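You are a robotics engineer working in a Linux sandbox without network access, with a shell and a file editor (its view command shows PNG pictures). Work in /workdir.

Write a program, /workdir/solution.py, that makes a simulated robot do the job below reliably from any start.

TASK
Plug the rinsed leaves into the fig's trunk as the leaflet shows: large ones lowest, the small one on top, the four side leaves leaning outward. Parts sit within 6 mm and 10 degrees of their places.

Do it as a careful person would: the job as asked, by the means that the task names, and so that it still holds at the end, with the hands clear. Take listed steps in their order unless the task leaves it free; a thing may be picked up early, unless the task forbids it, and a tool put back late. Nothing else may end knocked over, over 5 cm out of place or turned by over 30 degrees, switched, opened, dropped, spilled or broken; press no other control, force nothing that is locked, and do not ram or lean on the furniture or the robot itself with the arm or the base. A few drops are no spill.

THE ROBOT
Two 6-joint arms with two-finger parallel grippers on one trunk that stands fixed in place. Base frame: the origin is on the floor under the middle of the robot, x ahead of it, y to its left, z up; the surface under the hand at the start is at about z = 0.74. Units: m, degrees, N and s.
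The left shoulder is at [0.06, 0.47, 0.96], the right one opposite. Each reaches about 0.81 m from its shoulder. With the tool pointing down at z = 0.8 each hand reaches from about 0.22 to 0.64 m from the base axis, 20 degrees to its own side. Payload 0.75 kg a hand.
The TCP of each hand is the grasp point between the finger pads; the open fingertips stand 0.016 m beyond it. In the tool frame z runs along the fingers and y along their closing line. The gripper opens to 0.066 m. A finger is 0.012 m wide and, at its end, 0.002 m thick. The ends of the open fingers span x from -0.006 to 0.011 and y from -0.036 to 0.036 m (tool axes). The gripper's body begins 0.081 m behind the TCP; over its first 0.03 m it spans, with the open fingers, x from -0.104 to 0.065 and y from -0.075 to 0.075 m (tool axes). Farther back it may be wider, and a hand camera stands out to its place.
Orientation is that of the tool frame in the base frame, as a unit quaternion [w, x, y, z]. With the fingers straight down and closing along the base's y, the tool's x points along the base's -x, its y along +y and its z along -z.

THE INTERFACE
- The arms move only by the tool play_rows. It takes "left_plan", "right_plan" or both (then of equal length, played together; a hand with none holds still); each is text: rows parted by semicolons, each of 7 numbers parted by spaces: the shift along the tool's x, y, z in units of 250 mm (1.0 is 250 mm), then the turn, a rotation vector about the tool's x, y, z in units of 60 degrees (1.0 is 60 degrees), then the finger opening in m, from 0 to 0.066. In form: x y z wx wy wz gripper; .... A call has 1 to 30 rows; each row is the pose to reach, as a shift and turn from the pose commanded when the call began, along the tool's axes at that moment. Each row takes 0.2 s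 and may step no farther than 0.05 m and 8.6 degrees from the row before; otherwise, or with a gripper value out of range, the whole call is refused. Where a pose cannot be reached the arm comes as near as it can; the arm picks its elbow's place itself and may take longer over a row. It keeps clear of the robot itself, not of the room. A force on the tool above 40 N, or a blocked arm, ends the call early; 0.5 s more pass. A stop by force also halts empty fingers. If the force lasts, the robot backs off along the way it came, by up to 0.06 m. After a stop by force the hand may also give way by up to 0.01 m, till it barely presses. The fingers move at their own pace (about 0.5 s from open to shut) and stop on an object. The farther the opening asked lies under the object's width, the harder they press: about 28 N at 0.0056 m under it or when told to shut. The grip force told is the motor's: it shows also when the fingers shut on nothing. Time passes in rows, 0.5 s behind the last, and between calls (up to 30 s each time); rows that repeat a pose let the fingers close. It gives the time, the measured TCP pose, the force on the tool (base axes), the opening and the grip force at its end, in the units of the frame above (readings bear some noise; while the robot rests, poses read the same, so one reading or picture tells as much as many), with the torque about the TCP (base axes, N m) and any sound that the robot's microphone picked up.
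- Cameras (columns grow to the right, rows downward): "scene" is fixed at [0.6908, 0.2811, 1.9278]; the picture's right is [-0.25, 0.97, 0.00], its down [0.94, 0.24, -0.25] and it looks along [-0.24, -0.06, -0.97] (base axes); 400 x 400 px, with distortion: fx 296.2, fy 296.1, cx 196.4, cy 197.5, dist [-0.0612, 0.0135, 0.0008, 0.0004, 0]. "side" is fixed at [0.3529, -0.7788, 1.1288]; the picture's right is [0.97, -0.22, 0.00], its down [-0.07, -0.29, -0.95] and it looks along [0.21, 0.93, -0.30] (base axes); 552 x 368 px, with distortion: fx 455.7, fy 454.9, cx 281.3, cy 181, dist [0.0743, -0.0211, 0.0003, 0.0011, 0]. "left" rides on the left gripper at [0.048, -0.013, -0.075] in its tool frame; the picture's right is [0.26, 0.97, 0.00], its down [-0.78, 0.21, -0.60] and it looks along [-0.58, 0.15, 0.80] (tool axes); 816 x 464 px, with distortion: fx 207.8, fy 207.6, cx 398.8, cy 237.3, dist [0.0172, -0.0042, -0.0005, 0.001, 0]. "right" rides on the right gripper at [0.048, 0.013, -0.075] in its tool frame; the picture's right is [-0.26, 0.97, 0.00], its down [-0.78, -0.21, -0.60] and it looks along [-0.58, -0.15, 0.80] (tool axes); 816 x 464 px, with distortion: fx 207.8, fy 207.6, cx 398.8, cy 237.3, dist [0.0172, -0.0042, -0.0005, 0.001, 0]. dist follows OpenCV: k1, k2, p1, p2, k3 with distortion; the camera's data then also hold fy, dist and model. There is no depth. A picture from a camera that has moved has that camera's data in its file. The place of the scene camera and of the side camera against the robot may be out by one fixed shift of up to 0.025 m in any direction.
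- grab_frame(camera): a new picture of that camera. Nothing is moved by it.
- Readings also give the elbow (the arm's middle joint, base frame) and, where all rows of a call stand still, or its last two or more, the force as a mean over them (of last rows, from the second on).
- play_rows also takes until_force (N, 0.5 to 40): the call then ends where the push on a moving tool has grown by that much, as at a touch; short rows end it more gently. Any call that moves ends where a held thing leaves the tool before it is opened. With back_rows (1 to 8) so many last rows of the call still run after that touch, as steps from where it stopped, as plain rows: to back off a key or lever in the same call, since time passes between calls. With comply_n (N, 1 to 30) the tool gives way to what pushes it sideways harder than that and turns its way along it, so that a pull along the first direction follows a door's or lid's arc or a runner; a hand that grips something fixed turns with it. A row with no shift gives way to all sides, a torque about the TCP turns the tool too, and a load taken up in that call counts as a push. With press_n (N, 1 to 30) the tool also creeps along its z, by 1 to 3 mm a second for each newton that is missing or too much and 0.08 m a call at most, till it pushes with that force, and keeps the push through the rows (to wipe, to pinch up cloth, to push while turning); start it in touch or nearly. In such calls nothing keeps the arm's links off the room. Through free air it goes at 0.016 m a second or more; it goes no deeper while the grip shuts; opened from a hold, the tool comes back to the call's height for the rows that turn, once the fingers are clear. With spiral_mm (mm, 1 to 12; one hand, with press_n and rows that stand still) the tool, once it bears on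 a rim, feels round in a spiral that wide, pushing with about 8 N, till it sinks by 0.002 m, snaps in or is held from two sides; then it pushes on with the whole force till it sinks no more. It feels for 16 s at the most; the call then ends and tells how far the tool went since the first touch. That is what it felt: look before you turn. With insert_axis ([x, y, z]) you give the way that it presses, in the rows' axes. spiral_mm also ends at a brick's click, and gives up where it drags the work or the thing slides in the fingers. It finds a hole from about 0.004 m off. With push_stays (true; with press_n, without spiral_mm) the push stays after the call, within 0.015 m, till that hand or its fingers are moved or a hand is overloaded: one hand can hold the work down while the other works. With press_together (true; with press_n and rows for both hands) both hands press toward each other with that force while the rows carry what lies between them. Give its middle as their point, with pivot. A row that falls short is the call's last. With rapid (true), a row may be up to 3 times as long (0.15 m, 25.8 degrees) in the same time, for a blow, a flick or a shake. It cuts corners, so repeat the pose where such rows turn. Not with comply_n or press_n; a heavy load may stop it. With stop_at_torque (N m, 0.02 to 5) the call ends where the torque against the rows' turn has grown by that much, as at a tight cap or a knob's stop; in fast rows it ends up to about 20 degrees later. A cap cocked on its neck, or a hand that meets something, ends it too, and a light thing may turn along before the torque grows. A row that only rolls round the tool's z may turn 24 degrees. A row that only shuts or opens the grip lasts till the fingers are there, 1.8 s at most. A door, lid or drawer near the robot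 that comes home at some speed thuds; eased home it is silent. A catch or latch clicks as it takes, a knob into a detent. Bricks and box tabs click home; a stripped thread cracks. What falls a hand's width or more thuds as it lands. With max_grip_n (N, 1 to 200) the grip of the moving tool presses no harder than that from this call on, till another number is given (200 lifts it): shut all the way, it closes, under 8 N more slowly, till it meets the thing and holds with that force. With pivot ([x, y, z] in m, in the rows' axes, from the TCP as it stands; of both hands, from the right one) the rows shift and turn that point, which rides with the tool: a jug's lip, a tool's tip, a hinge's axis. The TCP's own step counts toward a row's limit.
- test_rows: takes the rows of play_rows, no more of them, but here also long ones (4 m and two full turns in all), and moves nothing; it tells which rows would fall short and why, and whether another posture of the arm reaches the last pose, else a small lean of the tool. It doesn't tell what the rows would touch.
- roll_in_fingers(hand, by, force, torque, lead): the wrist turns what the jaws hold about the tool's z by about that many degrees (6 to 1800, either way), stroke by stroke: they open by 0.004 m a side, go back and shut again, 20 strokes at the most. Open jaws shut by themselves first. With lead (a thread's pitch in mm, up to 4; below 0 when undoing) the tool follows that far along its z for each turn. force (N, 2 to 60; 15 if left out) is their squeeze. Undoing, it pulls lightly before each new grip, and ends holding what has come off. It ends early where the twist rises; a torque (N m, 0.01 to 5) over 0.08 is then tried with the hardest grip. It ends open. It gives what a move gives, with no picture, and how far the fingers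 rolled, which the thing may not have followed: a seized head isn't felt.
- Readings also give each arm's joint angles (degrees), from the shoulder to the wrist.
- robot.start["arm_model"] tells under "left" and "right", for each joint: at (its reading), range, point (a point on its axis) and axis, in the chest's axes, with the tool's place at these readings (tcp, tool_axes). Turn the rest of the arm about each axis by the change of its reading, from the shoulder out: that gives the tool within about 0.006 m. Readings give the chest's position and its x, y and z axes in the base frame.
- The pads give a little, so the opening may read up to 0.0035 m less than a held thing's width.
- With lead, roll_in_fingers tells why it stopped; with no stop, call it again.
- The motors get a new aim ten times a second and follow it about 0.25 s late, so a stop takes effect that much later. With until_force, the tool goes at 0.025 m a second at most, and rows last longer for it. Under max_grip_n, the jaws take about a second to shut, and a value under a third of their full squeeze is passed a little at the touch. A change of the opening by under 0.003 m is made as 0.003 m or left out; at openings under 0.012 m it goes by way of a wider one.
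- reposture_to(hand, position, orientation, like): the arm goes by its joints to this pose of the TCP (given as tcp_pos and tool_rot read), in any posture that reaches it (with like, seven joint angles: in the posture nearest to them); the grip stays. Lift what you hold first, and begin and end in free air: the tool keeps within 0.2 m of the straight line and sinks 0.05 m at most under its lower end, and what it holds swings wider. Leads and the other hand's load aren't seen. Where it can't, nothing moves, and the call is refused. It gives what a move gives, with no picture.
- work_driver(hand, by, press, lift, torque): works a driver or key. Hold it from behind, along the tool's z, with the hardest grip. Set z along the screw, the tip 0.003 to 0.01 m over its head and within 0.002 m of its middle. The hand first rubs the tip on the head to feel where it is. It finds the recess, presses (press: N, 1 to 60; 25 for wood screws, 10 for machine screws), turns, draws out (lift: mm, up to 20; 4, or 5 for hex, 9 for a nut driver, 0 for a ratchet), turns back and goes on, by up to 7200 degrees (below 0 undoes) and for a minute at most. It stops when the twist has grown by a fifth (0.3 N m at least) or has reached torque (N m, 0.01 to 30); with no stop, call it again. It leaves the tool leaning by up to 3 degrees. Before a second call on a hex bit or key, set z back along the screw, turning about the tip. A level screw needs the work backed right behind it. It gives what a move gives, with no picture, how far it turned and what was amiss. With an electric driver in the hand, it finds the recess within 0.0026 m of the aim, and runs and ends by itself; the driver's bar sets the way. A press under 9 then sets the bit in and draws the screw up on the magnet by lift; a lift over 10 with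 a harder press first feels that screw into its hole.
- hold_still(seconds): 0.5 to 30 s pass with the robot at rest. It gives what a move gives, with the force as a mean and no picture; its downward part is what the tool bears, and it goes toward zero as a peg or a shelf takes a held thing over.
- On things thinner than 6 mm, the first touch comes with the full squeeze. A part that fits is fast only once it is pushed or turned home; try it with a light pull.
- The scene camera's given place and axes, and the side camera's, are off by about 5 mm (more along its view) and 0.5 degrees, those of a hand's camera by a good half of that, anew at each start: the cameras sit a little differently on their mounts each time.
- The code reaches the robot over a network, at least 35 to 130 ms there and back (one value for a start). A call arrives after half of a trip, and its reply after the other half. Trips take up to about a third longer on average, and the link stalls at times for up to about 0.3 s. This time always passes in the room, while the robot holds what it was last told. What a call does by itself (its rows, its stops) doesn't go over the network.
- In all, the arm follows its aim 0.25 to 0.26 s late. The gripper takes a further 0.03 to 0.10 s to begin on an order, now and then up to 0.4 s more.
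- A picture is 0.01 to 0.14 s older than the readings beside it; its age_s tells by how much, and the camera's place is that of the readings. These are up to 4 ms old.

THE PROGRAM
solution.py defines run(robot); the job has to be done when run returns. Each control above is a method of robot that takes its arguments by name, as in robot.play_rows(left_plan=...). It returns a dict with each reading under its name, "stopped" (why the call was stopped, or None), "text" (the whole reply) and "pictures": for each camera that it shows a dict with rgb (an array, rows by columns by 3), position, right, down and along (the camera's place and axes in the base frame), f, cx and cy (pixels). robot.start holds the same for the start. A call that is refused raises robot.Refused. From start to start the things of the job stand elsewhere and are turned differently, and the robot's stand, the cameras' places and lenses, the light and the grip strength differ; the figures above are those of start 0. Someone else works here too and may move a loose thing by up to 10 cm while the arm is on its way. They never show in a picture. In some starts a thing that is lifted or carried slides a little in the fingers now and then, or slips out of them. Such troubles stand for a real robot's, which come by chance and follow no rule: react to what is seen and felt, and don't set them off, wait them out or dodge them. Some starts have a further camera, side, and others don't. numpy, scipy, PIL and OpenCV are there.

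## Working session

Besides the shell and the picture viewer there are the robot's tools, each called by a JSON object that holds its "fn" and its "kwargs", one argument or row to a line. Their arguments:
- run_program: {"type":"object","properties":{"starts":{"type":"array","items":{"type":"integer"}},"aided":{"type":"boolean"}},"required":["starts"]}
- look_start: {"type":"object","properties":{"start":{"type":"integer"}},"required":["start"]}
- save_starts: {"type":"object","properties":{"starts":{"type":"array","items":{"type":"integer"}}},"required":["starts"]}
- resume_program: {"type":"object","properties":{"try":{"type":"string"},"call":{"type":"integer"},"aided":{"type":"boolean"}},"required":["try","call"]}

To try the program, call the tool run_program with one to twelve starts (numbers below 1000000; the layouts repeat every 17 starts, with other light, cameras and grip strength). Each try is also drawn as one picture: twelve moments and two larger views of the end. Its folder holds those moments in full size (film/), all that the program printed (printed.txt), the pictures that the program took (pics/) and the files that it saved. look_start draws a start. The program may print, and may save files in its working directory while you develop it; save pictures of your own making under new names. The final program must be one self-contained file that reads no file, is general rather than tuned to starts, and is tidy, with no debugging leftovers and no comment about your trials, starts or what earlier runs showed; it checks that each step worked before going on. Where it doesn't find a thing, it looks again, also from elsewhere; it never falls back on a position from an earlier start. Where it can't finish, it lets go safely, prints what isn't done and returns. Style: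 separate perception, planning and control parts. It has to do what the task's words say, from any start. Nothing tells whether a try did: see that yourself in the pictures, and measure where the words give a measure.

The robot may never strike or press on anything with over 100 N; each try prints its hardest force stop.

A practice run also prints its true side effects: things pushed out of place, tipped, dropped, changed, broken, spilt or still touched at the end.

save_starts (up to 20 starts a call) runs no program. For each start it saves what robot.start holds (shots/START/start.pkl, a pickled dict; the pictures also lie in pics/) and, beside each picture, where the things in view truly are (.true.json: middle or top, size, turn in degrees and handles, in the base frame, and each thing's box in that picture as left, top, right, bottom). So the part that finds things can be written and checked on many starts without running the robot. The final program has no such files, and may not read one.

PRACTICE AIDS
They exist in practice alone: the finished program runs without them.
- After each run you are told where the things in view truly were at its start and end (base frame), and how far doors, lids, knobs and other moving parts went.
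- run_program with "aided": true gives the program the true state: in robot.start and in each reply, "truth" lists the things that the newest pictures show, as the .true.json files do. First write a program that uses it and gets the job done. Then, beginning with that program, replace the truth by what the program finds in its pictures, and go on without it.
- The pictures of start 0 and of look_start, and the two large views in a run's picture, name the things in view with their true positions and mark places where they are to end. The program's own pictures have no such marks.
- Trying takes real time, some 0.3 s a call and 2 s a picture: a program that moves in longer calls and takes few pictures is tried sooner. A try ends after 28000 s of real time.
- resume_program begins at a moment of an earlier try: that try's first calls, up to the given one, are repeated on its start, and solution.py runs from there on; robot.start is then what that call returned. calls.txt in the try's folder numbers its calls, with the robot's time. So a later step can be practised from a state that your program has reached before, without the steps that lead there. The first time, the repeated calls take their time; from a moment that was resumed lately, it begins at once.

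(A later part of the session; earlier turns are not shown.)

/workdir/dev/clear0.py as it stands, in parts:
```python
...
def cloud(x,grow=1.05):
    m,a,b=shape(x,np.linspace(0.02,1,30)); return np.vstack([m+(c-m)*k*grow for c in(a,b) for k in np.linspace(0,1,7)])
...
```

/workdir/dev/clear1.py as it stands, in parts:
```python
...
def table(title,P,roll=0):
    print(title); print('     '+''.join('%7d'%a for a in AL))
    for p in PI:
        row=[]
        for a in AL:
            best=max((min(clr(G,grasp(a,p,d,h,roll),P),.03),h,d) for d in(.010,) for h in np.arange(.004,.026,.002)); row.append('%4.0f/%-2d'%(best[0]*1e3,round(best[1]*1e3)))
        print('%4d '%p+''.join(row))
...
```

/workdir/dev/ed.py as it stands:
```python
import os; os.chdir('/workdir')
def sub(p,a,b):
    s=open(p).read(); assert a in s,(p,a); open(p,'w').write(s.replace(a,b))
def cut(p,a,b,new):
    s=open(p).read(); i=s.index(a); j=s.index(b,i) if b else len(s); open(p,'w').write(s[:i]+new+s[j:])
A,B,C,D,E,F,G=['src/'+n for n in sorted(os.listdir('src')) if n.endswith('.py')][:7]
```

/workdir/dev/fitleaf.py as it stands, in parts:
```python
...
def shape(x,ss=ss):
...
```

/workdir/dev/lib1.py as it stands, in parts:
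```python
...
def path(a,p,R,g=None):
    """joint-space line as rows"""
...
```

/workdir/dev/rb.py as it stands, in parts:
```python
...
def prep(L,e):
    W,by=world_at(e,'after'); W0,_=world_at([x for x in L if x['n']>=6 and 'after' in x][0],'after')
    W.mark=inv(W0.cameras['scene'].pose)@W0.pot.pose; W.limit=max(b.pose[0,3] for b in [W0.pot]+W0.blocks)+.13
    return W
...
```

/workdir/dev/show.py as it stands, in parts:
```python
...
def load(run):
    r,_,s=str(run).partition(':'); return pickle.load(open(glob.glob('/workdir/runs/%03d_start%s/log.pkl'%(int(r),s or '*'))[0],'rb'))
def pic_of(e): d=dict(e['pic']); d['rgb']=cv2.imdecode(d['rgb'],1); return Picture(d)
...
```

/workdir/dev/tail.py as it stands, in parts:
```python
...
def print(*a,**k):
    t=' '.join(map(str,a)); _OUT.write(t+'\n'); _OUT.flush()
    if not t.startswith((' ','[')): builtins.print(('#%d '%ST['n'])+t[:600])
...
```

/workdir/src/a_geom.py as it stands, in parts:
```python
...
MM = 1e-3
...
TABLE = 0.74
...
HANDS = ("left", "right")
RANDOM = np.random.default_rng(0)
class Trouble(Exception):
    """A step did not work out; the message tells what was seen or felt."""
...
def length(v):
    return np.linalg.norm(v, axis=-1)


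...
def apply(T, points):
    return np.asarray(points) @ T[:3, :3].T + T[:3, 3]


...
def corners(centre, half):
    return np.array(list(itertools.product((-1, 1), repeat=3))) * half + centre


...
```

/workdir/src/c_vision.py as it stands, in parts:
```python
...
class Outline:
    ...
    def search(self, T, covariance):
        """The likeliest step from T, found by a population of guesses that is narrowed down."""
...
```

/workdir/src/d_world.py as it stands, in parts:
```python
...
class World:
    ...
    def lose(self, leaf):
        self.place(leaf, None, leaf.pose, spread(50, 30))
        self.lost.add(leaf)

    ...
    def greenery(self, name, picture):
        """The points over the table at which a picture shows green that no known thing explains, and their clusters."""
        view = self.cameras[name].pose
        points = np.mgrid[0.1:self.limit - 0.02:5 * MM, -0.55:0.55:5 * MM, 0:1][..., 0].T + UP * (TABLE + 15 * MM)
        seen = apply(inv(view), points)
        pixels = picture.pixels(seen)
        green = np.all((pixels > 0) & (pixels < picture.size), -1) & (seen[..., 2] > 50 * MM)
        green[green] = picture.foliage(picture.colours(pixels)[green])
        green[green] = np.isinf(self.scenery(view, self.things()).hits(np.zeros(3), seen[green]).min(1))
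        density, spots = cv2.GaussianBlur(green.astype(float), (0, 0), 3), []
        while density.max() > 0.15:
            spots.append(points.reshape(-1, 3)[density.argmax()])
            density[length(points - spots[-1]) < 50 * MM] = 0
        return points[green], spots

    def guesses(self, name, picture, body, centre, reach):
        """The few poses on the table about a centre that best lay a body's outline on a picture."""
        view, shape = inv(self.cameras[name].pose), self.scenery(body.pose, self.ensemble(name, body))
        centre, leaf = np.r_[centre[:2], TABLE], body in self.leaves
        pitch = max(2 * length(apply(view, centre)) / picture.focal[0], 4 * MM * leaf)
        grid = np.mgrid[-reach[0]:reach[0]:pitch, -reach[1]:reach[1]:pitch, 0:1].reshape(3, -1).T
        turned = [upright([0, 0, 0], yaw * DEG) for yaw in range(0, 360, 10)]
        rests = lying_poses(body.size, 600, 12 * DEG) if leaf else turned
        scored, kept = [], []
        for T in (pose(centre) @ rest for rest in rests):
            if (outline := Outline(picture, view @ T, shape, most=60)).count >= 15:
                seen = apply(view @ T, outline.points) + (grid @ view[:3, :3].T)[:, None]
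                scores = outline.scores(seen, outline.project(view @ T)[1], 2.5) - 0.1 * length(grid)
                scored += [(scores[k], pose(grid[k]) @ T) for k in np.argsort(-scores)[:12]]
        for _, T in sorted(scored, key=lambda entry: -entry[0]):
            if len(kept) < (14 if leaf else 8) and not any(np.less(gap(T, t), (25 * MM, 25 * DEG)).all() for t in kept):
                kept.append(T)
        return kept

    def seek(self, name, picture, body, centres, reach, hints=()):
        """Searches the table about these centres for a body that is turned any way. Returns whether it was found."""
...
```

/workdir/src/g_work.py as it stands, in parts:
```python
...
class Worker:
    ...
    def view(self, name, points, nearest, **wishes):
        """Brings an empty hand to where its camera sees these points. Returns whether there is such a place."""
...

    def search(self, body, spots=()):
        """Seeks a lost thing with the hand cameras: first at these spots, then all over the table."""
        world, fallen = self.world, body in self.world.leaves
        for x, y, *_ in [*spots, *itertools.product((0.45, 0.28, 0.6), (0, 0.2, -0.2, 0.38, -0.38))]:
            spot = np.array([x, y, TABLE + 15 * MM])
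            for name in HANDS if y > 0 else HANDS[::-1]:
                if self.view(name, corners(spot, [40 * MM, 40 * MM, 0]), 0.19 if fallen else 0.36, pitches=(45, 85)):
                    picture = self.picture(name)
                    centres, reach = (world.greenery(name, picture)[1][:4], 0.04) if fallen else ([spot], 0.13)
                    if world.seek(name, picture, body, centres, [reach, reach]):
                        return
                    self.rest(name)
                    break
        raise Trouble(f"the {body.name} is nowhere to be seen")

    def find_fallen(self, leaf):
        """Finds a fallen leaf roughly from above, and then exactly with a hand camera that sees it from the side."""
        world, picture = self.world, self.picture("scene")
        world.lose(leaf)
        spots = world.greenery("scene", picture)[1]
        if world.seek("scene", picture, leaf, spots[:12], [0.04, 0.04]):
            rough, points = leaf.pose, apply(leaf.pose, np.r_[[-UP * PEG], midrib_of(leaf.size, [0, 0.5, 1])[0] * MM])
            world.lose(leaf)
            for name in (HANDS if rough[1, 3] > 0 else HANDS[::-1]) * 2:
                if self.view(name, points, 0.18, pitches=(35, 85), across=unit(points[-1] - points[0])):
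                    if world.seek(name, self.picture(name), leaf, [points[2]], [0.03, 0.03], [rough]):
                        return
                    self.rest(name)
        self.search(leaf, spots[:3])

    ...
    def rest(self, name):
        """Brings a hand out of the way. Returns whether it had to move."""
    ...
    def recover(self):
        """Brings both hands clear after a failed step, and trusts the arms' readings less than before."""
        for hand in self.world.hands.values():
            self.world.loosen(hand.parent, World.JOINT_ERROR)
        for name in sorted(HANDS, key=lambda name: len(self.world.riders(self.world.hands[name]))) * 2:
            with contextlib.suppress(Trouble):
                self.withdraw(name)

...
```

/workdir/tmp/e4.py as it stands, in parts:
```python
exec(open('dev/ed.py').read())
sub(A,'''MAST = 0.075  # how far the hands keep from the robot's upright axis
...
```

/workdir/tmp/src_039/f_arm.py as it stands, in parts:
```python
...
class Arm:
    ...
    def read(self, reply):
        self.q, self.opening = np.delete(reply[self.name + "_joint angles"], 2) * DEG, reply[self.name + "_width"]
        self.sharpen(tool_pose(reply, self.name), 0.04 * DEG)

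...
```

```bash
cd /workdir; grep -l find_fallen runs/0[2-4]*/trace.txt | tr '\n' ' '; cat > tmp/s21.py <<'EOF'
exec(open('/workdir/dev/rb.py').read().split("def build")[0])
import re
ims=[]
for f in sorted(glob.glob('/workdir/runs/0[34]*/trace.txt')):
    t=open(f).read(); ms=list(re.finditer(r'find_fallen (.*)\n\s+#(\d+) s sees',t))[:2]
    if not ms or not os.path.exists(f[:-9]+'log.pkl'): continue
    L=pickle.load(open(f[:-9]+'log.pkl','rb'))['log']; E={e['n']:e for e in L}
    for m in ms:
        for n in (int(m[2]),int(m[2])+1):
            e=E[n]
            if 'after' not in e or n>int(m[2]) and e['name']=='scene': continue
            try: W=prep(L,e)
            except Exception as x: print('skip',f,x); continue
            leaf=[l for l in W.leaves if l.name==m[1].strip()][0]; c=apply(leaf.pose,leaf.shape.cloud.mean(0)); W.lose(leaf); pic=pic_of(e)
            p,s=W.greenery(e['name'],pic)
            print(f[14:-10],n,e['name'],e['fits'][-1][1],'n',len(p),'near',int((length(p-c)<.075).sum()),'spots',[int(length((x-c)[:2])*1e3) for x in s],flush=True)
EOF
python tmp/s21.py
```

```text
runs/031_start60/trace.txt runs/031_start61/trace.txt runs/031_start62/trace.txt runs/031_start63/trace.txt runs/031_start64/trace.txt runs/031_start65/trace.txt runs/031_start66/trace.txt runs/031_start67/trace.txt runs/032_start68/trace.txt runs/032_start69/trace.txt runs/032_start70/trace.txt runs/032_start71/trace.txt runs/032_start72/trace.txt runs/032_start73/trace.txt runs/033_start74/trace.txt runs/033_start75/trace.txt runs/033_start78/trace.txt runs/033_start84/trace.txt runs/034_start84/trace.txt runs/035_start89/trace.txt runs/035_start90/trace.txt runs/036_start89/trace.txt runs/036_start97/trace.txt runs/040_start122/trace.txt 031_start60 19 scene True n 166 near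 123 spots [21, 30, 173]
031_start60 20 left True n 162 near 107 spots [23, 29, 116]
031_start60 43 scene True n 153 near 112 spots [22, 27, 408]
031_start60 44 right True n 204 near 124 spots [27, 29, 624, 570, 445, 492]
031_start61 19 scene True n 246 near 208 spots [25, 25, 74, 74]
031_start61 20 left True n 226 near 194 spots [23, 28, 391, 74, 77]
031_start61 59 scene True n 246 near 202 spots [22, 27, 72]
031_start61 60 right True n 198 near 195 spots [24, 26, 74, 73]
031_start62 18 scene True n 348 near 314 spots [27, 24, 76, 59, 70, 46, 77]
031_start62 19 right True n 335 near 284 spots [26, 28, 68, 73, 55, 77, 254]
031_start62 40 scene True n 42 near 5 spots [71]
031_start62 41 right True n 29 near 27 spots [40, 50]
031_start63 17 scene True n 270 near 127 spots [24, 25, 420]
031_start63 18 left True n 209 near 116 spots [26, 185, 24, 636, 686, 140]
031_start63 28 scene True n 244 near 104 spots [20, 29, 460]
031_start63 29 left True n 92 near 92 spots [19, 31]
031_start64 35 scene True n 201 near 125 spots [21, 28]
031_start64 36 right True n 273 near 126 spots [24, 32, 556, 505, 451, 400, 348]
031_start64 59 scene True n 199 near 119 spots [21, 29]
031_start64 60 left True n 110 near 110 spots [23, 29]
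031_start65 18 scene True n 285 near 233 spots [27, 29, 72, 66]
031_start65 19 left True n 364 near 349 spots [17, 34, 68, 53, 51]
031_start65 59 scene True n 276 near 235 spots [27, 24, 75, 72]
031_start65 60 right True n 368 near 206 spots [40, 37, 65, 510, 664, 62, 561, 612, 415, 457, 365]
031_start66 19 scene True n 242 near 196 spots [21, 29, 79]
031_start66 20 left True n 436 near 171 spots [27, 627, 675, 25, 724, 578, 694, 482, 297, 69, 747, 397]
031_start67 19 scene True n 274 near 223 spots [39, 42, 80, 66, 45]
031_start67 20 left True n 73 near 65 spots [24]
031_start67 24 scene True n 270 near 224 spots [38, 38, 78, 67, 75]
031_start67 25 left True n 174 near 78 spots [29, 117, 172, 89, 60, 60, 222]
032_start68 21 scene True n 156 near 95 spots [42, 47]
032_start68 22 right True n 160 near 85 spots [40, 49, 640]
032_start68 35 scene True n 254 near 195 spots [26, 26, 75]
032_start68 36 right True n 282 near 189 spots [23, 29, 311, 71, 274, 211, 77, 259]
032_start69 18 scene True n 243 near 188 spots [21, 31, 68]
032_start69 19 right True n 604 near 103 spots [19, 1002, 431, 952, 872, 1002, 952, 897, 350, 847, 816, 867, 305, 35, 766, 399, 797, 920, 823]
032_start69 29 scene True n 258 near 208 spots [19, 31, 68]
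032_start69 30 right True n 189 near 175 spots [29, 27, 64, 70]
032_start70 21 scene True n 313 near 270 spots [19, 30, 68, 55, 60, 78]
032_start70 22 left True n 362 near 226 spots [31, 70, 33, 678, 726, 64]
032_start70 53 scene True n 359 near 316 spots [27, 22, 77, 63, 55, 74]
032_start70 54 right True n 461 near 297 spots [26, 26, 72, 74, 606, 78, 485, 675, 60, 543, 431, 48]
032_start71 19 scene True n 182 near 141 spots [19, 32]
032_start71 20 left True n 177 near 114 spots [23, 244, 29, 209, 174]
032_start71 22 scene True n 183 near 138 spots [22, 30]
032_start71 23 left True n 161 near 118 spots [25, 26, 167]
032_start72 18 scene True n 202 near 145 spots [52, 38, 62]
032_start72 19 left False n 173 near 97 spots [48, 543, 54, 644, 491]
032_start72 43 scene True n 361 near 311 spots [30, 20, 75, 76, 43, 50, 68]
032_start72 44 right True n 596 near 306 spots [34, 19, 80, 560, 609, 508, 503, 576, 384, 66, 411, 51, 658, 313, 38, 450, 83]
032_start73 18 scene True n 223 near 192 spots [29, 20]
032_start73 19 left True n 336 near 192 spots [26, 25, 409, 391, 303, 71, 341]
032_start73 44 scene True n 244 near 203 spots [22, 29, 72]
032_start73 45 left True n 195 near 191 spots [24, 27, 72, 76]
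033_start74 226 scene True n 139 near 97 spots [22, 30]
033_start74 228 scene True n 142 near 99 spots [18, 33]
033_start75 229 scene False n 88 near 0 spots [299]
033_start75 230 right True n 0 near 0 spots []
033_start75 232 scene False n 87 near 0 spots [315]
033_start75 233 right False n 0 near 0 spots []
033_start78 293 scene True n 39 near 0 spots [310]
033_start78 294 left False n 0 near 0 spots []
033_start78 300 scene True n 193 near 166 spots [9, 41, 60]
033_start78 301 left True n 129 near 119 spots [21, 34, 78, 53]
033_start84 239 scene True n 197 near 127 spots [21, 28]
033_start84 240 right True n 114 near 114 spots [23, 27]
034_start84 19 scene True n 334 near 289 spots [23, 26, 73, 56, 61]
034_start84 20 left True n 186 near 74 spots [583, 38, 41, 76, 642, 115]
035_start89 233 scene True n 200 near 141 spots [19, 32, 66, 191, 141]
035_start89 234 right True n 90 near 90 spots [18, 37]
035_start90 17 scene True n 196 near 167 spots [20, 66, 35]
035_start90 18 left True n 461 near 278 spots [25, 75, 529, 43, 25, 635, 73, 50, 687, 478, 428]
036_start89 110 scene True n 357 near 310 spots [32, 19, 82, 43, 70, 51, 79]
036_start89 111 right True n 363 near 324 spots [28, 28, 72, 58, 78, 68, 41]
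036_start97 153 scene True n 186 near 154 spots [14, 38, 64]
036_start97 154 left True n 322 near 285 spots [14, 62, 38, 56, 54, 507, 46]
040_start122 18 scene False n 282 near 0 spots [684, 636, 713, 587]
040_start122 20 scene False n 278 near 0 spots [684, 636, 713, 588]
```

```bash
cd /workdir; cat > tmp/e5.py <<'EOF'
exec(open('dev/ed.py').read())
cut(D,'        density, spots = cv2','    def guesses(self','''        density = cv2.GaussianBlur(green + RANDOM.uniform(0, 0.01, green.shape), (0, 0), 3)
        peaks = (density == cv2.dilate(density, np.ones((15, 15)))) & (density > 0.15)
        return points[green], list(points[peaks][np.argsort(-density[peaks])])

''')
cut(G,'    def search(self, body','    def find_fallen','''    def search(self, body, spots=()):
        """Seeks a lost thing with the hand cameras: first at these spots, then all over the table."""
        world, fallen = self.world, body in self.world.leaves
        for x, y, *_ in [*spots, *itertools.product((0.45, 0.28, 0.6), (0, 0.2, -0.2, 0.38, -0.38))]:
            spot = np.array([x, y, TABLE + 15 * MM])
            for name in HANDS if y > 0 else HANDS[::-1]:
                if self.view(name, corners(spot, [40 * MM, 40 * MM, 0]), 0.19 if fallen else 0.36, pitches=(45, 85)):
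                    picture = self.picture(name)
                    centres, reach = (world.greenery(name, picture)[1][:4], 0.04) if fallen else ([spot], 0.13)
                    if world.seek(name, picture, body, centres, [reach, reach]):
                        return
                    self.rest(name)
                    break
        raise Trouble(f"the {body.name} is nowhere to be seen")

''')
EOF
python tmp/e5.py; sed -i 's/for m in ms:/for m in ms[:1] if "122" in f or "03[3-6]" else ms:/' tmp/s21.py; python tmp/s21.py | tail -22; cat > tmp/s22.py <<'EOF'
exec(open('/workdir/dev/rb.py').read().split("def build")[0])
L=load('40:122')['log']; E={e['n']:e for e in L}
W=prep(L,E[17]); pic=pic_of(E[18]); leaf=W.leaves[0]; W.lose(leaf)
spots=W.greenery('scene',pic)[1]; print(np.round(spots,3)); t=time.time(); print(W.seek('scene',pic,leaf,spots[:12],[.04,.04]),apply(leaf.pose,leaf.shape.cloud.mean(0)),time.time()-t)
EOF
python tmp/s22.py; grep -n "#24[0-6]" -A2 runs/040_start122/trace.txt | cut -c1-150 | head -50
```

```text
032_start72 18 scene True n 202 near 145 spots [52, 38]
032_start72 19 left False n 173 near 97 spots [48, 543, 54, 644]
032_start73 18 scene True n 223 near 192 spots [29]
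032_start73 19 left True n 336 near 192 spots [26, 409, 391, 303]
033_start74 226 scene True n 139 near 97 spots [22]
033_start75 229 scene False n 88 near 0 spots [299]
033_start75 230 right True n 0 near 0 spots []
033_start78 293 scene True n 39 near 0 spots [310]
033_start78 294 left False n 0 near 0 spots []
033_start84 239 scene True n 197 near 127 spots [21]
033_start84 240 right True n 114 near 114 spots [23]
034_start84 19 scene True n 334 near 289 spots [23]
034_start84 20 left True n 186 near 74 spots [583, 38, 642, 115]
035_start89 233 scene True n 200 near 141 spots [19, 157]
035_start89 234 right True n 90 near 90 spots [18]
035_start90 17 scene True n 196 near 167 spots [20]
035_start90 18 left True n 461 near 278 spots [25, 529, 635]
036_start89 110 scene True n 357 near 310 spots [32]
036_start89 111 right True n 363 near 324 spots [28]
036_start97 153 scene True n 186 near 154 spots [14]
036_start97 154 left True n 322 near 285 spots [14, 507]
040_start122 18 scene False n 282 near 0 spots [684]
[[0.56 0.14 0.76]]
True [0.54 0.12 0.78] 2.7048466205596924
975:   #240 l sees pot: True n260 s0.73 m1 [-1.2  0.2  2.1 -0.5 -0.   1.2]
976-    glide l [0.4 0.2 0.5 0.4] F [-4.  2.  3.]
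977:   #241 l sees pot: True n259 s0.73 m0 [-0.3  1.   0.   0.2  0.   0. ]
978-    glide l [-0.1 -0.1 -0.1  0.4] F [-4.  3.  4.]
979:   #242 l sees pot: True n258 s0.75 m0 [-0.4  0.3 -0.3  0.1  0.1 -0.1]
980-    glide l [-0.   0.5  0.9  0.2] F [-5.  3.  3.]
981:   #243 l sees pot: True n239 s0.77 m0 [ 0.1 -0.   0.1 -0.1  0.  -0. ]
982-    settle [-0.6  0.5  1.4  0.2] x1 [-0.3  0.2  0.3  0.5]
983:   #244 l sees pot: True n242 s0.78 m0 [-0.  -0.3 -0.  -0.   0.  -0. ]
984-    grip l 0 -> 0.012
985-    glide l [-2.9 -4.7 13.4  1.1] F [-10.   9.   9.]
--
991:   #245 l sees pot: False n236 s0.27 m6 [ -8.6 -13.1  10.6  -1.1  -1.2   3. ]
992-Trying again: the pot is not where it was expected.
993-[c572 t1155 r1862 cpu429] recover 
--
1003:   #246 s sees pot: False n322 s0.13 m5 [ -2.2 -13.   -0.    0.1  -0.   -1. ]
1004:   #246 s sees long block: True n86 s0.93 m0 [-0.  -0.   0.1  0.  -0.  -0. ]
1005:   #246 s sees short block: True n81 s0.74 m0 [-0. -0. -0. -0. -0.  0.]
1006- [c578 t1166 r1871 cpu432] rest left
1007- [c578 t1166 r1871 cpu432] rest right
1008:   #246 s sees pot: False n315 s0.08 m4 [ -0.3 -10.5  -0.    0.1  -0.   -3.4]
1009:   #246 s sees pot: True n284 s0.75 m0 [ 0.5 -0.2 -0.  -0.   0.1  0.1]
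1010-[c578 t1166 r1876 cpu437] put_pot_back 
1011-[c578 t1166 r1876 cpu437] carry_pot 
```

```bash
cd /workdir; cat > tmp/e6.py <<'EOF'
exec(open('dev/ed.py').read())
cut(G,'    def search(self, body','    def find_fallen','''    def search(self, body, spots=()):
        """Seeks a lost thing with the hand cameras: first at these spots, then all over the table."""
        world, fallen = self.world, body in self.world.leaves
        for x, y, *_ in [*spots, *itertools.product((0.45, 0.28, 0.6), (0, 0.2, -0.2, 0.38, -0.38))]:
            patch = corners([x, y, TABLE + 15 * MM], [40 * MM, 40 * MM, 0])
            try:
                for name in HANDS if y > 0 else HANDS[::-1]:
                    if self.view(name, patch, 0.19 if fallen else 0.36, pitches=(45, 85)):
                        picture = self.picture(name)
                        centres, reach = (world.greenery(name, picture)[1][:4], 0.04) if fallen else ([[x, y]], 0.13)
                        if world.seek(name, picture, body, centres, [reach, reach]):
                            return
                        self.rest(name)
                        break
            except Trouble:
                self.recover()
        raise Trouble(f"the {body.name} is nowhere to be seen")

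''')
EOF
python tmp/e6.py; awk 'length>120' src/*.py; cat dev/tr5.py; cat build.sh
```

```text
def trial(w):
    W=w.world; seed=int(w.robot.start['left_tcp_pos'][0]*1e4); rg=np.random.default_rng(seed); f=Arm.follow; S=dict(n=0,armed=True,cnt=0)
    class Dropped(Exception): pass
    def follow(s,path,pace,opening=None,free=True):
        r=W.riders(s.hand)
        if S['armed'] and r and r[0] is not W.pot and s.holds() and pace>20*MM and (d:=gap(s.chain.tool(s.q),s.chain.tool(path[0]))[0])>.04:
            S['cnt']-=1
            if S['cnt']<0:
                sh=min(1,rg.uniform(.04,.14)/d); f(s,[s.q+(path[0]-s.q)*sh],pace,opening,free)
                print('DROP',r[0].name,np.round(apply(r[0].pose,r[0].shape.cloud.mean(0)),2)); s.grip(WIDE); s.grip(WIDE); s.grip(0); raise Dropped()
        f(s,path,pace,opening,free)
    Arm.follow=follow
    def line_up(leaf,seat):
        S['cnt']=0; w.travel(leaf.hand, plugging_poses(W.pot.pose @ seat @ inv(leaf.local))[0]); raise Trouble('no drop')
    w.line_up=line_up
    w.set_up(); order=list(W.leaves); k=[0,1,3,0,1,2,4][seed%7]; leaf=order[k]; drops=0; fails=0
    while drops<7:
        held=W.held()
        try:
            w.survey(); w.plant(leaf); w.setbacks=0; fails+=1
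        except Dropped:
            drops+=1; fails=0; w.setbacks=0; S['cnt']=rg.integers(0,3); S['armed']=False; w.recover(); S['armed']=True
        except Trouble as t:
            print('Trying again:',str(t)[:90]); w.recover(); fails+=1; w.setbacks=w.setbacks+1 if W.held() is held else 0
        if W.held() and w.setbacks>=3: w.lay_down(leaf); w.recover(); w.setbacks=0
        if fails>6: print('GAVE UP after drop',drops); break
    print('drops',drops); S['armed']=False
#!/bin/bash
cd /workdir; if [ "$1" = final ]; then cat src/*.py > solution.py; else cat src/*.py dev/tail.py "$@" > solution.py; fi; python3 -m py_compile solution.py
```

```bash
cd /workdir; sed -i 's/while drops<7/while drops<4/' dev/tr5.py; ./build.sh dev/tr5.py
```

```text
(no output)
```

{"fn": "run_program", "kwargs": {
  "starts": [122,118,57,58,88,120,128,103]
}}

```text
start 122: the program ran to its end; ended at 466 s after 256 calls; force stops 0; side effects: none; picture: runs/041_start122/film.png
truly, at the start (base frame, m): potted fig trunk middle [0.611, -0.035, 0.829], turned -116.0 degrees; medium fig leaf middle [0.594, 0.341, 0.8], turned -31.0 degrees; small fig leaf middle [0.52, 0.262, 0.801], turned -31.0 degrees; large fig leaf middle [0.503, 0.15, 0.795], turned -31.0 degrees; large fig leaf middle [0.571, -0.225, 0.795], turned 24.0 degrees; medium fig leaf middle [0.596, -0.329, 0.8], turned 24.0 degrees; drying block middle [0.54, -0.297, 0.751], turned -66.0 degrees
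truly, at the end (base frame, m): potted fig trunk middle [0.555, 0.014, 0.829], turned -106.0 degrees; medium fig leaf middle [0.313, -0.005, 0.769], turned -55.0 degrees; small fig leaf middle [0.527, 0.256, 0.801], turned -35.0 degrees; large fig leaf middle [0.502, 0.145, 0.795], turned -35.0 degrees; large fig leaf middle [0.571, -0.225, 0.795], turned 24.0 degrees; medium fig leaf middle [0.596, -0.329, 0.8], turned 24.0 degrees; drying block middle [0.515, 0.264, 0.751], turned -125.0 degrees; drying block middle [0.54, -0.297, 0.751], turned -66.0 degrees
#15 DROP medium leaf of the long block [0.59 0.35 0.89]
#54 DROP medium leaf of the long block [ 0.19 -0.09  1.12]
#63 DROP medium leaf of the long block [ 0.39 -0.11  0.85]
#87 DROP medium leaf of the long block [ 0.32 -0.06  0.94]
#87 drops 4
#87 undone ['large leaf of the long block', 'large leaf of the short block', 'medium leaf of the long block', 'medium leaf of the short block', 'small leaf of the long block'] back False [74. 10.] END calls 256 pics 87 t 466.2 real 607 cpu 99

start 118: the program ran to its end; ended at 433 s after 253 calls; force stops 0; side effects: none; picture: runs/041_start118/film.png
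truly, at the start (base frame, m): potted fig trunk middle [0.597, -0.082, 0.829], turned -116.0 degrees; medium fig leaf middle [0.489, 0.326, 0.8], turned -25.0 degrees; small fig leaf middle [0.423, 0.241, 0.801], turned -25.0 degrees; large fig leaf middle [0.419, 0.127, 0.795], turned -25.0 degrees; large fig leaf middle [0.543, -0.305, 0.795], turned 32.0 degrees; medium fig leaf middle [0.582, -0.405, 0.8], turned 32.0 degrees; drying block middle [0.41, 0.247, 0.751], turned -115.0 degrees
truly, at the end (base frame, m): potted fig trunk middle [0.487, -0.071, 0.829], turned 174.0 degrees; medium fig leaf middle [0.489, 0.326, 0.8], turned -25.0 degrees; small fig leaf middle [0.423, 0.241, 0.801], turned -25.0 degrees; large fig leaf middle [0.396, -0.121, 0.778], turned -71.0 degrees; large fig leaf middle [0.543, -0.305, 0.795], turned 32.0 degrees; medium fig leaf middle [0.582, -0.405, 0.8], turned 32.0 degrees; drying block middle [0.41, 0.248, 0.751], turned -115.0 degrees
#16 DROP large leaf of the long block [0.4  0.08 0.95]
#34 DROP large leaf of the long block [0.36 0.07 1.04]
#58 DROP large leaf of the long block [ 0.35 -0.03  1.01]
#84 DROP large leaf of the long block [ 0.36 -0.1   1.02]
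#84 drops 4
#84 undone ['large leaf of the long block', 'large leaf of the short block', 'medium leaf of the long block', 'medium leaf of the short block', 'small leaf of the long block'] back False [115.  68.] END calls 253 pics 84 t 432.7 real 581 cpu 87

start 57: the program ran to its end; ended at 347 s after 181 calls; force stops 0; side effects: none; picture: runs/041_start57/film.png
truly, at the start (base frame, m): potted fig trunk middle [0.582, -0.028, 0.829], turned -66.0 degrees; medium fig leaf middle [0.513, 0.351, 0.8], turned 18.0 degrees; small fig leaf middle [0.524, 0.244, 0.801], turned 18.0 degrees; large fig leaf middle [0.598, 0.158, 0.795], turned 18.0 degrees; large fig leaf middle [0.546, -0.189, 0.795], turned -27.0 degrees; medium fig leaf middle [0.479, -0.273, 0.8], turned -27.0 degrees; drying block middle [0.51, 0.24, 0.751], turned -72.0 degrees; drying block middle [0.47, -0.209, 0.751], turned -117.0 degrees
truly, at the end (base frame, m): potted fig trunk middle [0.562, 0.008, 0.829], turned -72.0 degrees; medium fig leaf middle [0.283, 0.007, 0.744], turned -74.0 degrees; small fig leaf middle [0.524, 0.244, 0.801], turned 18.0 degrees; large fig leaf middle [0.598, 0.158, 0.795], turned 18.0 degrees; large fig leaf middle [0.546, -0.189, 0.795], turned -27.0 degrees; medium fig leaf middle [0.479, -0.273, 0.8], turned -27.0 degrees; drying block middle [0.47, -0.209, 0.751], turned -117.0 degrees; drying block middle [0.51, 0.24, 0.751], turned -72.0 degrees
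#10 DROP medium leaf of the long block [0.51 0.37 0.89]
#34 DROP medium leaf of the long block [ 0.33 -0.01  0.92]
#50 DROP medium leaf of the long block [ 0.36 -0.19  1.  ]
#59 DROP medium leaf of the long block [0.38 0.01 0.84]
#59 drops 4
#59 undone ['large leaf of the long block', 'large leaf of the short block', 'medium leaf of the long block', 'medium leaf of the short block', 'small leaf of the long block'] back False [41.  6.] END calls 181 pics 59 t 346.9 real 476 cpu 91

start 58: the program ran to its end; ended at 590 s after 281 calls; force stops 0; side effects: none; picture: runs/041_start58/film.png
truly, at the start (base frame, m): potted fig trunk middle [0.606, -0.098, 0.829], turned -114.0 degrees; medium fig leaf middle [0.52, 0.344, 0.8], turned 21.0 degrees; small fig leaf middle [0.536, 0.238, 0.801], turned 21.0 degrees; large fig leaf middle [0.615, 0.156, 0.795], turned 21.0 degrees; large fig leaf middle [0.58, -0.29, 0.795], turned -31.0 degrees; medium fig leaf middle [0.509, -0.37, 0.8], turned -31.0 degrees; drying block middle [0.503, -0.305, 0.751], turned -121.0 degrees
truly, at the end (base frame, m): potted fig trunk middle [0.517, -0.041, 0.829], turned -102.0 degrees; medium fig leaf middle [0.385, -0.126, 0.744], turned -14.0 degrees; small fig leaf middle [0.539, 0.235, 0.801], turned 21.0 degrees; large fig leaf middle [0.618, 0.153, 0.795], turned 21.0 degrees; large fig leaf middle [0.58, -0.29, 0.795], turned -31.0 degrees; medium fig leaf middle [0.509, -0.37, 0.8], turned -31.0 degrees; drying block middle [0.503, -0.305, 0.751], turned -121.0 degrees; drying block middle [0.526, 0.23, 0.751], turned -69.0 degrees
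#17 DROP medium leaf of the long block [0.51 0.35 0.9 ]
#28 DROP medium leaf of the long block [0.42 0.3  0.81]
#37 Trying again: the grip on the medium leaf of the long block left no room for the other hand
#59 DROP medium leaf of the long block [0.35 0.04 1.04]
#78 DROP medium leaf of the long block [ 0.38 -0.14  1.22]
#78 drops 4
#78 undone ['large leaf of the long block', 'large leaf of the short block', 'medium leaf of the long block', 'medium leaf of the short block', 'small leaf of the long block'] back False [107.  13.] END calls 281 pics 78 t 590.3 real 719 cpu 155

start 88: the program ran to its end; ended at 525 s after 250 calls; force stops 0; side effects: none; picture: runs/041_start88/film.png
truly, at the start (base frame, m): potted fig trunk middle [0.611, -0.035, 0.829], turned -116.0 degrees; medium fig leaf middle [0.594, 0.34, 0.8], turned -31.0 degrees; small fig leaf middle [0.52, 0.262, 0.801], turned -31.0 degrees; large fig leaf middle [0.503, 0.15, 0.795], turned -31.0 degrees; large fig leaf middle [0.571, -0.225, 0.795], turned 24.0 degrees; medium fig leaf middle [0.596, -0.329, 0.8], turned 24.0 degrees; drying block middle [0.54, -0.297, 0.751], turned -66.0 degrees
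truly, at the end (base frame, m): potted fig trunk middle [0.455, 0.005, 0.829], turned -131.0 degrees; medium fig leaf middle [0.594, 0.34, 0.8], turned -31.0 degrees; small fig leaf middle [0.52, 0.262, 0.801], turned -31.0 degrees; large fig leaf middle [0.611, -0.018, 0.778], turned 166.0 degrees; large fig leaf middle [0.538, -0.251, 0.795], turned 42.0 degrees; medium fig leaf middle [0.591, -0.341, 0.8], turned 42.0 degrees; drying block middle [0.508, 0.27, 0.751], turned -121.0 degrees; drying block middle [0.529, -0.328, 0.751], turned -48.0 degrees
#15 DROP large leaf of the long block [0.46 0.14 0.92]
#52 DROP large leaf of the long block [0.54 0.15 1.1 ]
#62 DROP large leaf of the long block [ 0.6  -0.03  0.84]
#65 Trying again: the large leaf of the long block lies out of reach
#68 Trying again: the large leaf of the long block lies out of reach
#71 Trying again: the large leaf of the long block lies out of reach
#78 Trying again: the large leaf of the long block lies out of reach
#81 Trying again: the large leaf of the long block lies out of reach
#84 Trying again: the large leaf of the long block lies out of reach
#84 GAVE UP after drop 3
#84 drops 3
#84 undone ['large leaf of the long block', 'large leaf of the short block', 'medium leaf of the long block', 'medium leaf of the short block', 'small leaf of the long block'] back False [162.  15.] END calls 249 pics 84 t 525.0 real 709 cpu 193

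start 120: the program ran to its end; ended at 622 s after 289 calls; force stops 0; side effects: none; picture: runs/041_start120/film.png
truly, at the start (base frame, m): potted fig trunk middle [0.585, -0.07, 0.829], turned -76.0 degrees; medium fig leaf middle [0.498, 0.267, 0.8], turned 18.0 degrees; small fig leaf middle [0.508, 0.16, 0.801], turned 18.0 degrees; large fig leaf middle [0.582, 0.073, 0.795], turned 18.0 degrees; large fig leaf middle [0.479, -0.225, 0.795], turned 20.0 degrees; medium fig leaf middle [0.494, -0.331, 0.8], turned 20.0 degrees; drying block middle [0.442, -0.294, 0.751], turned -70.0 degrees; drying block middle [0.494, 0.156, 0.751], turned -72.0 degrees
truly, at the end (base frame, m): potted fig trunk middle [0.558, -0.05, 0.829], turned -23.0 degrees; medium fig leaf middle [0.489, 0.273, 0.8], turned 20.0 degrees; small fig leaf middle [0.502, 0.169, 0.801], turned 19.0 degrees; large fig leaf middle [0.416, -0.041, 0.778], turned -166.0 degrees; large fig leaf middle [0.479, -0.225, 0.795], turned 20.0 degrees; medium fig leaf middle [0.494, -0.331, 0.8], turned 20.0 degrees; drying block middle [0.442, -0.294, 0.751], turned -70.0 degrees; drying block middle [0.489, 0.162, 0.751], turned -70.0 degrees
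#17 DROP large leaf of the long block [0.57 0.12 0.89]
#23 Trying again: the left arm cannot reach that far
#73 DROP large leaf of the long block [0.32 0.01 0.9 ]
#88 DROP large leaf of the long block [ 0.38 -0.09  0.88]
#99 DROP large leaf of the long block [ 0.41 -0.03  0.83]
#99 drops 4
#99 undone ['large leaf of the long block', 'large leaf of the short block', 'medium leaf of the long block', 'medium leaf of the short block', 'small leaf of the long block'] back False [33. 52.] END calls 289 pics 99 t 622.2 real 700 cpu 153

start 128: the program ran to its end; ended at 389 s after 186 calls; force stops 0; side effects: none; picture: runs/041_start128/film.png
truly, at the start (base frame, m): potted fig trunk middle [0.604, -0.066, 0.829], turned -108.0 degrees; medium fig leaf middle [0.517, 0.358, 0.8], turned 31.0 degrees; small fig leaf middle [0.551, 0.256, 0.801], turned 31.0 degrees; large fig leaf middle [0.643, 0.188, 0.795], turned 31.0 degrees; large fig leaf middle [0.588, -0.317, 0.795], turned 36.0 degrees; medium fig leaf middle [0.632, -0.414, 0.8], turned 36.0 degrees
truly, at the end (base frame, m): potted fig trunk middle [0.441, -0.069, 0.829], turned -116.0 degrees; medium fig leaf middle [0.517, 0.359, 0.8], turned 33.0 degrees; small fig leaf middle [0.554, 0.26, 0.801], turned 33.0 degrees; large fig leaf middle [0.587, 0.212, 0.745], turned -11.0 degrees; large fig leaf middle [0.588, -0.317, 0.795], turned 36.0 degrees; medium fig leaf middle [0.632, -0.414, 0.8], turned 36.0 degrees; drying block middle [0.543, 0.25, 0.751], turned -57.0 degrees
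#18 DROP large leaf of the long block [0.6  0.16 0.86]
#21 Trying again: the large leaf of the long block lies out of reach
#32 DROP large leaf of the long block [0.6  0.14 0.85]
#42 DROP large leaf of the long block [0.6  0.14 0.86]
#52 DROP large leaf of the long block [0.55 0.17 0.85]
#52 drops 4
#52 undone ['large leaf of the long block', 'large leaf of the short block', 'medium leaf of the long block', 'medium leaf of the short block', 'small leaf of the long block'] back False [164.   8.] END calls 186 pics 52 t 389.3 real 504 cpu 96

start 103: the program ran to its end; ended at 436 s after 266 calls; force stops 0; side effects: none; picture: runs/041_start103/film.png
truly, at the start (base frame, m): potted fig trunk middle [0.585, -0.07, 0.829], turned -76.0 degrees; medium fig leaf middle [0.498, 0.267, 0.8], turned 18.0 degrees; small fig leaf middle [0.508, 0.16, 0.801], turned 18.0 degrees; large fig leaf middle [0.582, 0.073, 0.795], turned 18.0 degrees; large fig leaf middle [0.479, -0.225, 0.795], turned 20.0 degrees; medium fig leaf middle [0.494, -0.331, 0.8], turned 20.0 degrees; drying block middle [0.494, 0.156, 0.751], turned -72.0 degrees; drying block middle [0.442, -0.294, 0.751], turned -70.0 degrees
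truly, at the end (base frame, m): potted fig trunk middle [0.559, -0.044, 0.829], turned -22.0 degrees; medium fig leaf middle [0.498, 0.267, 0.8], turned 18.0 degrees; small fig leaf middle [0.508, 0.16, 0.801], turned 18.0 degrees; large fig leaf middle [0.582, 0.073, 0.795], turned 18.0 degrees; large fig leaf middle [0.254, -0.163, 0.778], turned 135.0 degrees; medium fig leaf middle [0.494, -0.331, 0.8], turned 19.0 degrees; drying block middle [0.442, -0.294, 0.751], turned -71.0 degrees; drying block middle [0.494, 0.156, 0.751], turned -72.0 degrees
#18 DROP large leaf of the short block [ 0.48 -0.2   0.87]
#55 DROP large leaf of the short block [ 0.44 -0.01  0.96]
#64 Trying again: the left arm was stopped: stopped in row 8 (left hand): the held thing left the tool; the 
#74 DROP large leaf of the short block [0.34 0.02 0.79]
#99 DROP large leaf of the short block [ 0.33 -0.1   1.1 ]
#99 drops 4
#99 undone ['large leaf of the long block', 'large leaf of the short block', 'medium leaf of the long block', 'medium leaf of the short block', 'small leaf of the long block'] back False [37. 53.] END calls 266 pics 99 t 435.7 real 587 cpu 96
```

```bash
cd /workdir; grep -n -E "^\[|DROP|Trying|short block|grip|!!" runs/041_start88/trace.txt | sed -n 30,135p | cut -c1-150
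```

```text
98:[c80 t152 r200 cpu44] hand_over large leaf of the long block
133:    grip r 0 -> 0.0043
135:    grip l 0.02 -> 0.0203
143:[c105 t187 r259 cpu51] hand_over large leaf of the long block
188:    grip l 0 -> 0.0074
190:    grip r 0.02 -> 0.0203
199:DROP large leaf of the long block [0.54 0.15 1.1 ]
200:    grip l 0.058 -> 0.0581
201:    grip l 0.058 -> 0.0581
202:    grip l 0 -> 0.0
203:[c141 t245 r342 cpu58] recover 
207:    grip l 0.016 -> 0.016
213:[c148 t258 r349 cpu58] survey 
216:   #53 s sees short block: True n170 s0.87 m0 [-0.  -0.1  0.1 -0.1  0.  -0. ]
217:[c149 t258 r349 cpu59] plant large leaf of the long block
218:[c149 t258 r349 cpu59] pick_up large leaf of the long block
219:[c149 t258 r349 cpu59] find_fallen large leaf of the long block
236:    grip r 0 -> 0.0055
240:[c169 t302 r425 cpu68] survey 
243:   #62 s sees short block: True n169 s0.90 m0 [-0.  -0.1  0.  -0.1  0.  -0. ]
244:[c170 t302 r426 cpu68] plant large leaf of the long block
245:[c170 t302 r499 cpu112] hand_over large leaf of the long block
247:DROP large leaf of the long block [ 0.6  -0.03  0.84]
248:    grip r 0.058 -> 0.0577
249:    grip r 0.058 -> 0.0577
250:    grip r 0 -> 0.0
251:[c174 t338 r536 cpu113] recover 
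255:    grip r 0.016 -> 0.016
261:[c181 t352 r546 cpu113] survey 
264:   #63 s sees short block: True n169 s0.90 m0 [ 0.  -0.1 -0.  -0.1  0.  -0. ]
265:[c182 t352 r548 cpu114] plant large leaf of the long block
266:[c182 t352 r548 cpu114] pick_up large leaf of the long block
267:[c182 t352 r548 cpu114] find_fallen large leaf of the long block
271:Trying again: the large leaf of the long block lies out of reach
272:[c185 t359 r564 cpu124] recover 
281:[c190 t374 r569 cpu124] survey 
284:   #66 s sees short block: True n170 s0.90 m0 [ 0.  -0.1 -0.  -0.1  0.  -0. ]
285:[c191 t374 r570 cpu124] plant large leaf of the long block
286:[c191 t374 r570 cpu124] pick_up large leaf of the long block
287:[c191 t374 r570 cpu124] find_fallen large leaf of the long block
291:Trying again: the large leaf of the long block lies out of reach
292:[c194 t381 r587 cpu134] recover 
301:[c199 t396 r593 cpu134] survey 
304:   #69 s sees short block: True n170 s0.89 m0 [ 0.  -0.1 -0.  -0.   0.  -0. ]
305:[c200 t396 r593 cpu135] plant large leaf of the long block
306:[c200 t396 r593 cpu135] pick_up large leaf of the long block
307:[c200 t396 r593 cpu135] find_fallen large leaf of the long block
311:Trying again: the large leaf of the long block lies out of reach
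312:[c203 t403 r608 cpu145] recover 
321:[c208 t417 r613 cpu145] survey 
324:   #72 s sees short block: True n171 s0.91 m0 [ 0.  -0.1 -0.  -0.1  0.  -0. ]
325:[c209 t417 r614 cpu146] plant large leaf of the long block
326:[c209 t417 r614 cpu146] pick_up large leaf of the long block
327:[c209 t417 r614 cpu146] find_fallen large leaf of the long block
331:[c212 t425 r629 cpu156] shove large leaf of the long block right
339:[c218 t452 r641 cpu157] survey 
342:   #76 s sees short block: False n169 s0.25 m0 [ 0. -0.  0.  0.  0. -0.]
345:   #76 s sees short block: False n170 s0.25 m0 [ 0. -0.  0.  0.  0. -0.]
346:   #76 s sees short block: True n183 s0.80 m0 [ 0.1  0.1 -0.2  0.1  0.1 -0. ]
347:[c219 t452 r646 cpu162] plant large leaf of the long block
348:[c219 t452 r646 cpu162] pick_up large leaf of the long block
349:[c219 t452 r646 cpu162] find_fallen large leaf of the long block
353:Trying again: the large leaf of the long block lies out of reach
354:[c222 t464 r661 cpu172] recover 
363:[c227 t478 r666 cpu172] survey 
366:   #79 s sees short block: True n168 s0.79 m0 [-0.  -0.  -0.1  0.   0.1  0. ]
367:[c228 t478 r667 cpu172] plant large leaf of the long block
368:[c228 t478 r667 cpu172] pick_up large leaf of the long block
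369:[c228 t478 r667 cpu172] find_fallen large leaf of the long block
373:Trying again: the large leaf of the long block lies out of reach
374:[c231 t486 r681 cpu182] recover 
383:[c236 t500 r686 cpu182] survey 
386:   #82 s sees short block: True n167 s0.78 m0 [-0.  -0.  -0.1  0.   0.1  0. ]
387:[c237 t500 r688 cpu183] plant large leaf of the long block
388:[c237 t500 r688 cpu183] pick_up large leaf of the long block
389:[c237 t500 r688 cpu183] find_fallen large leaf of the long block
393:Trying again: the large leaf of the long block lies out of reach
394:[c240 t508 r702 cpu193] recover 
405:[c245 t522 r708 cpu193] leave 
406:[c245 t522 r708 cpu193] recover 
415:undone ['large leaf of the long block', 'large leaf of the short block', 'medium leaf of the long block', 'medium leaf of the short block', 'small
```

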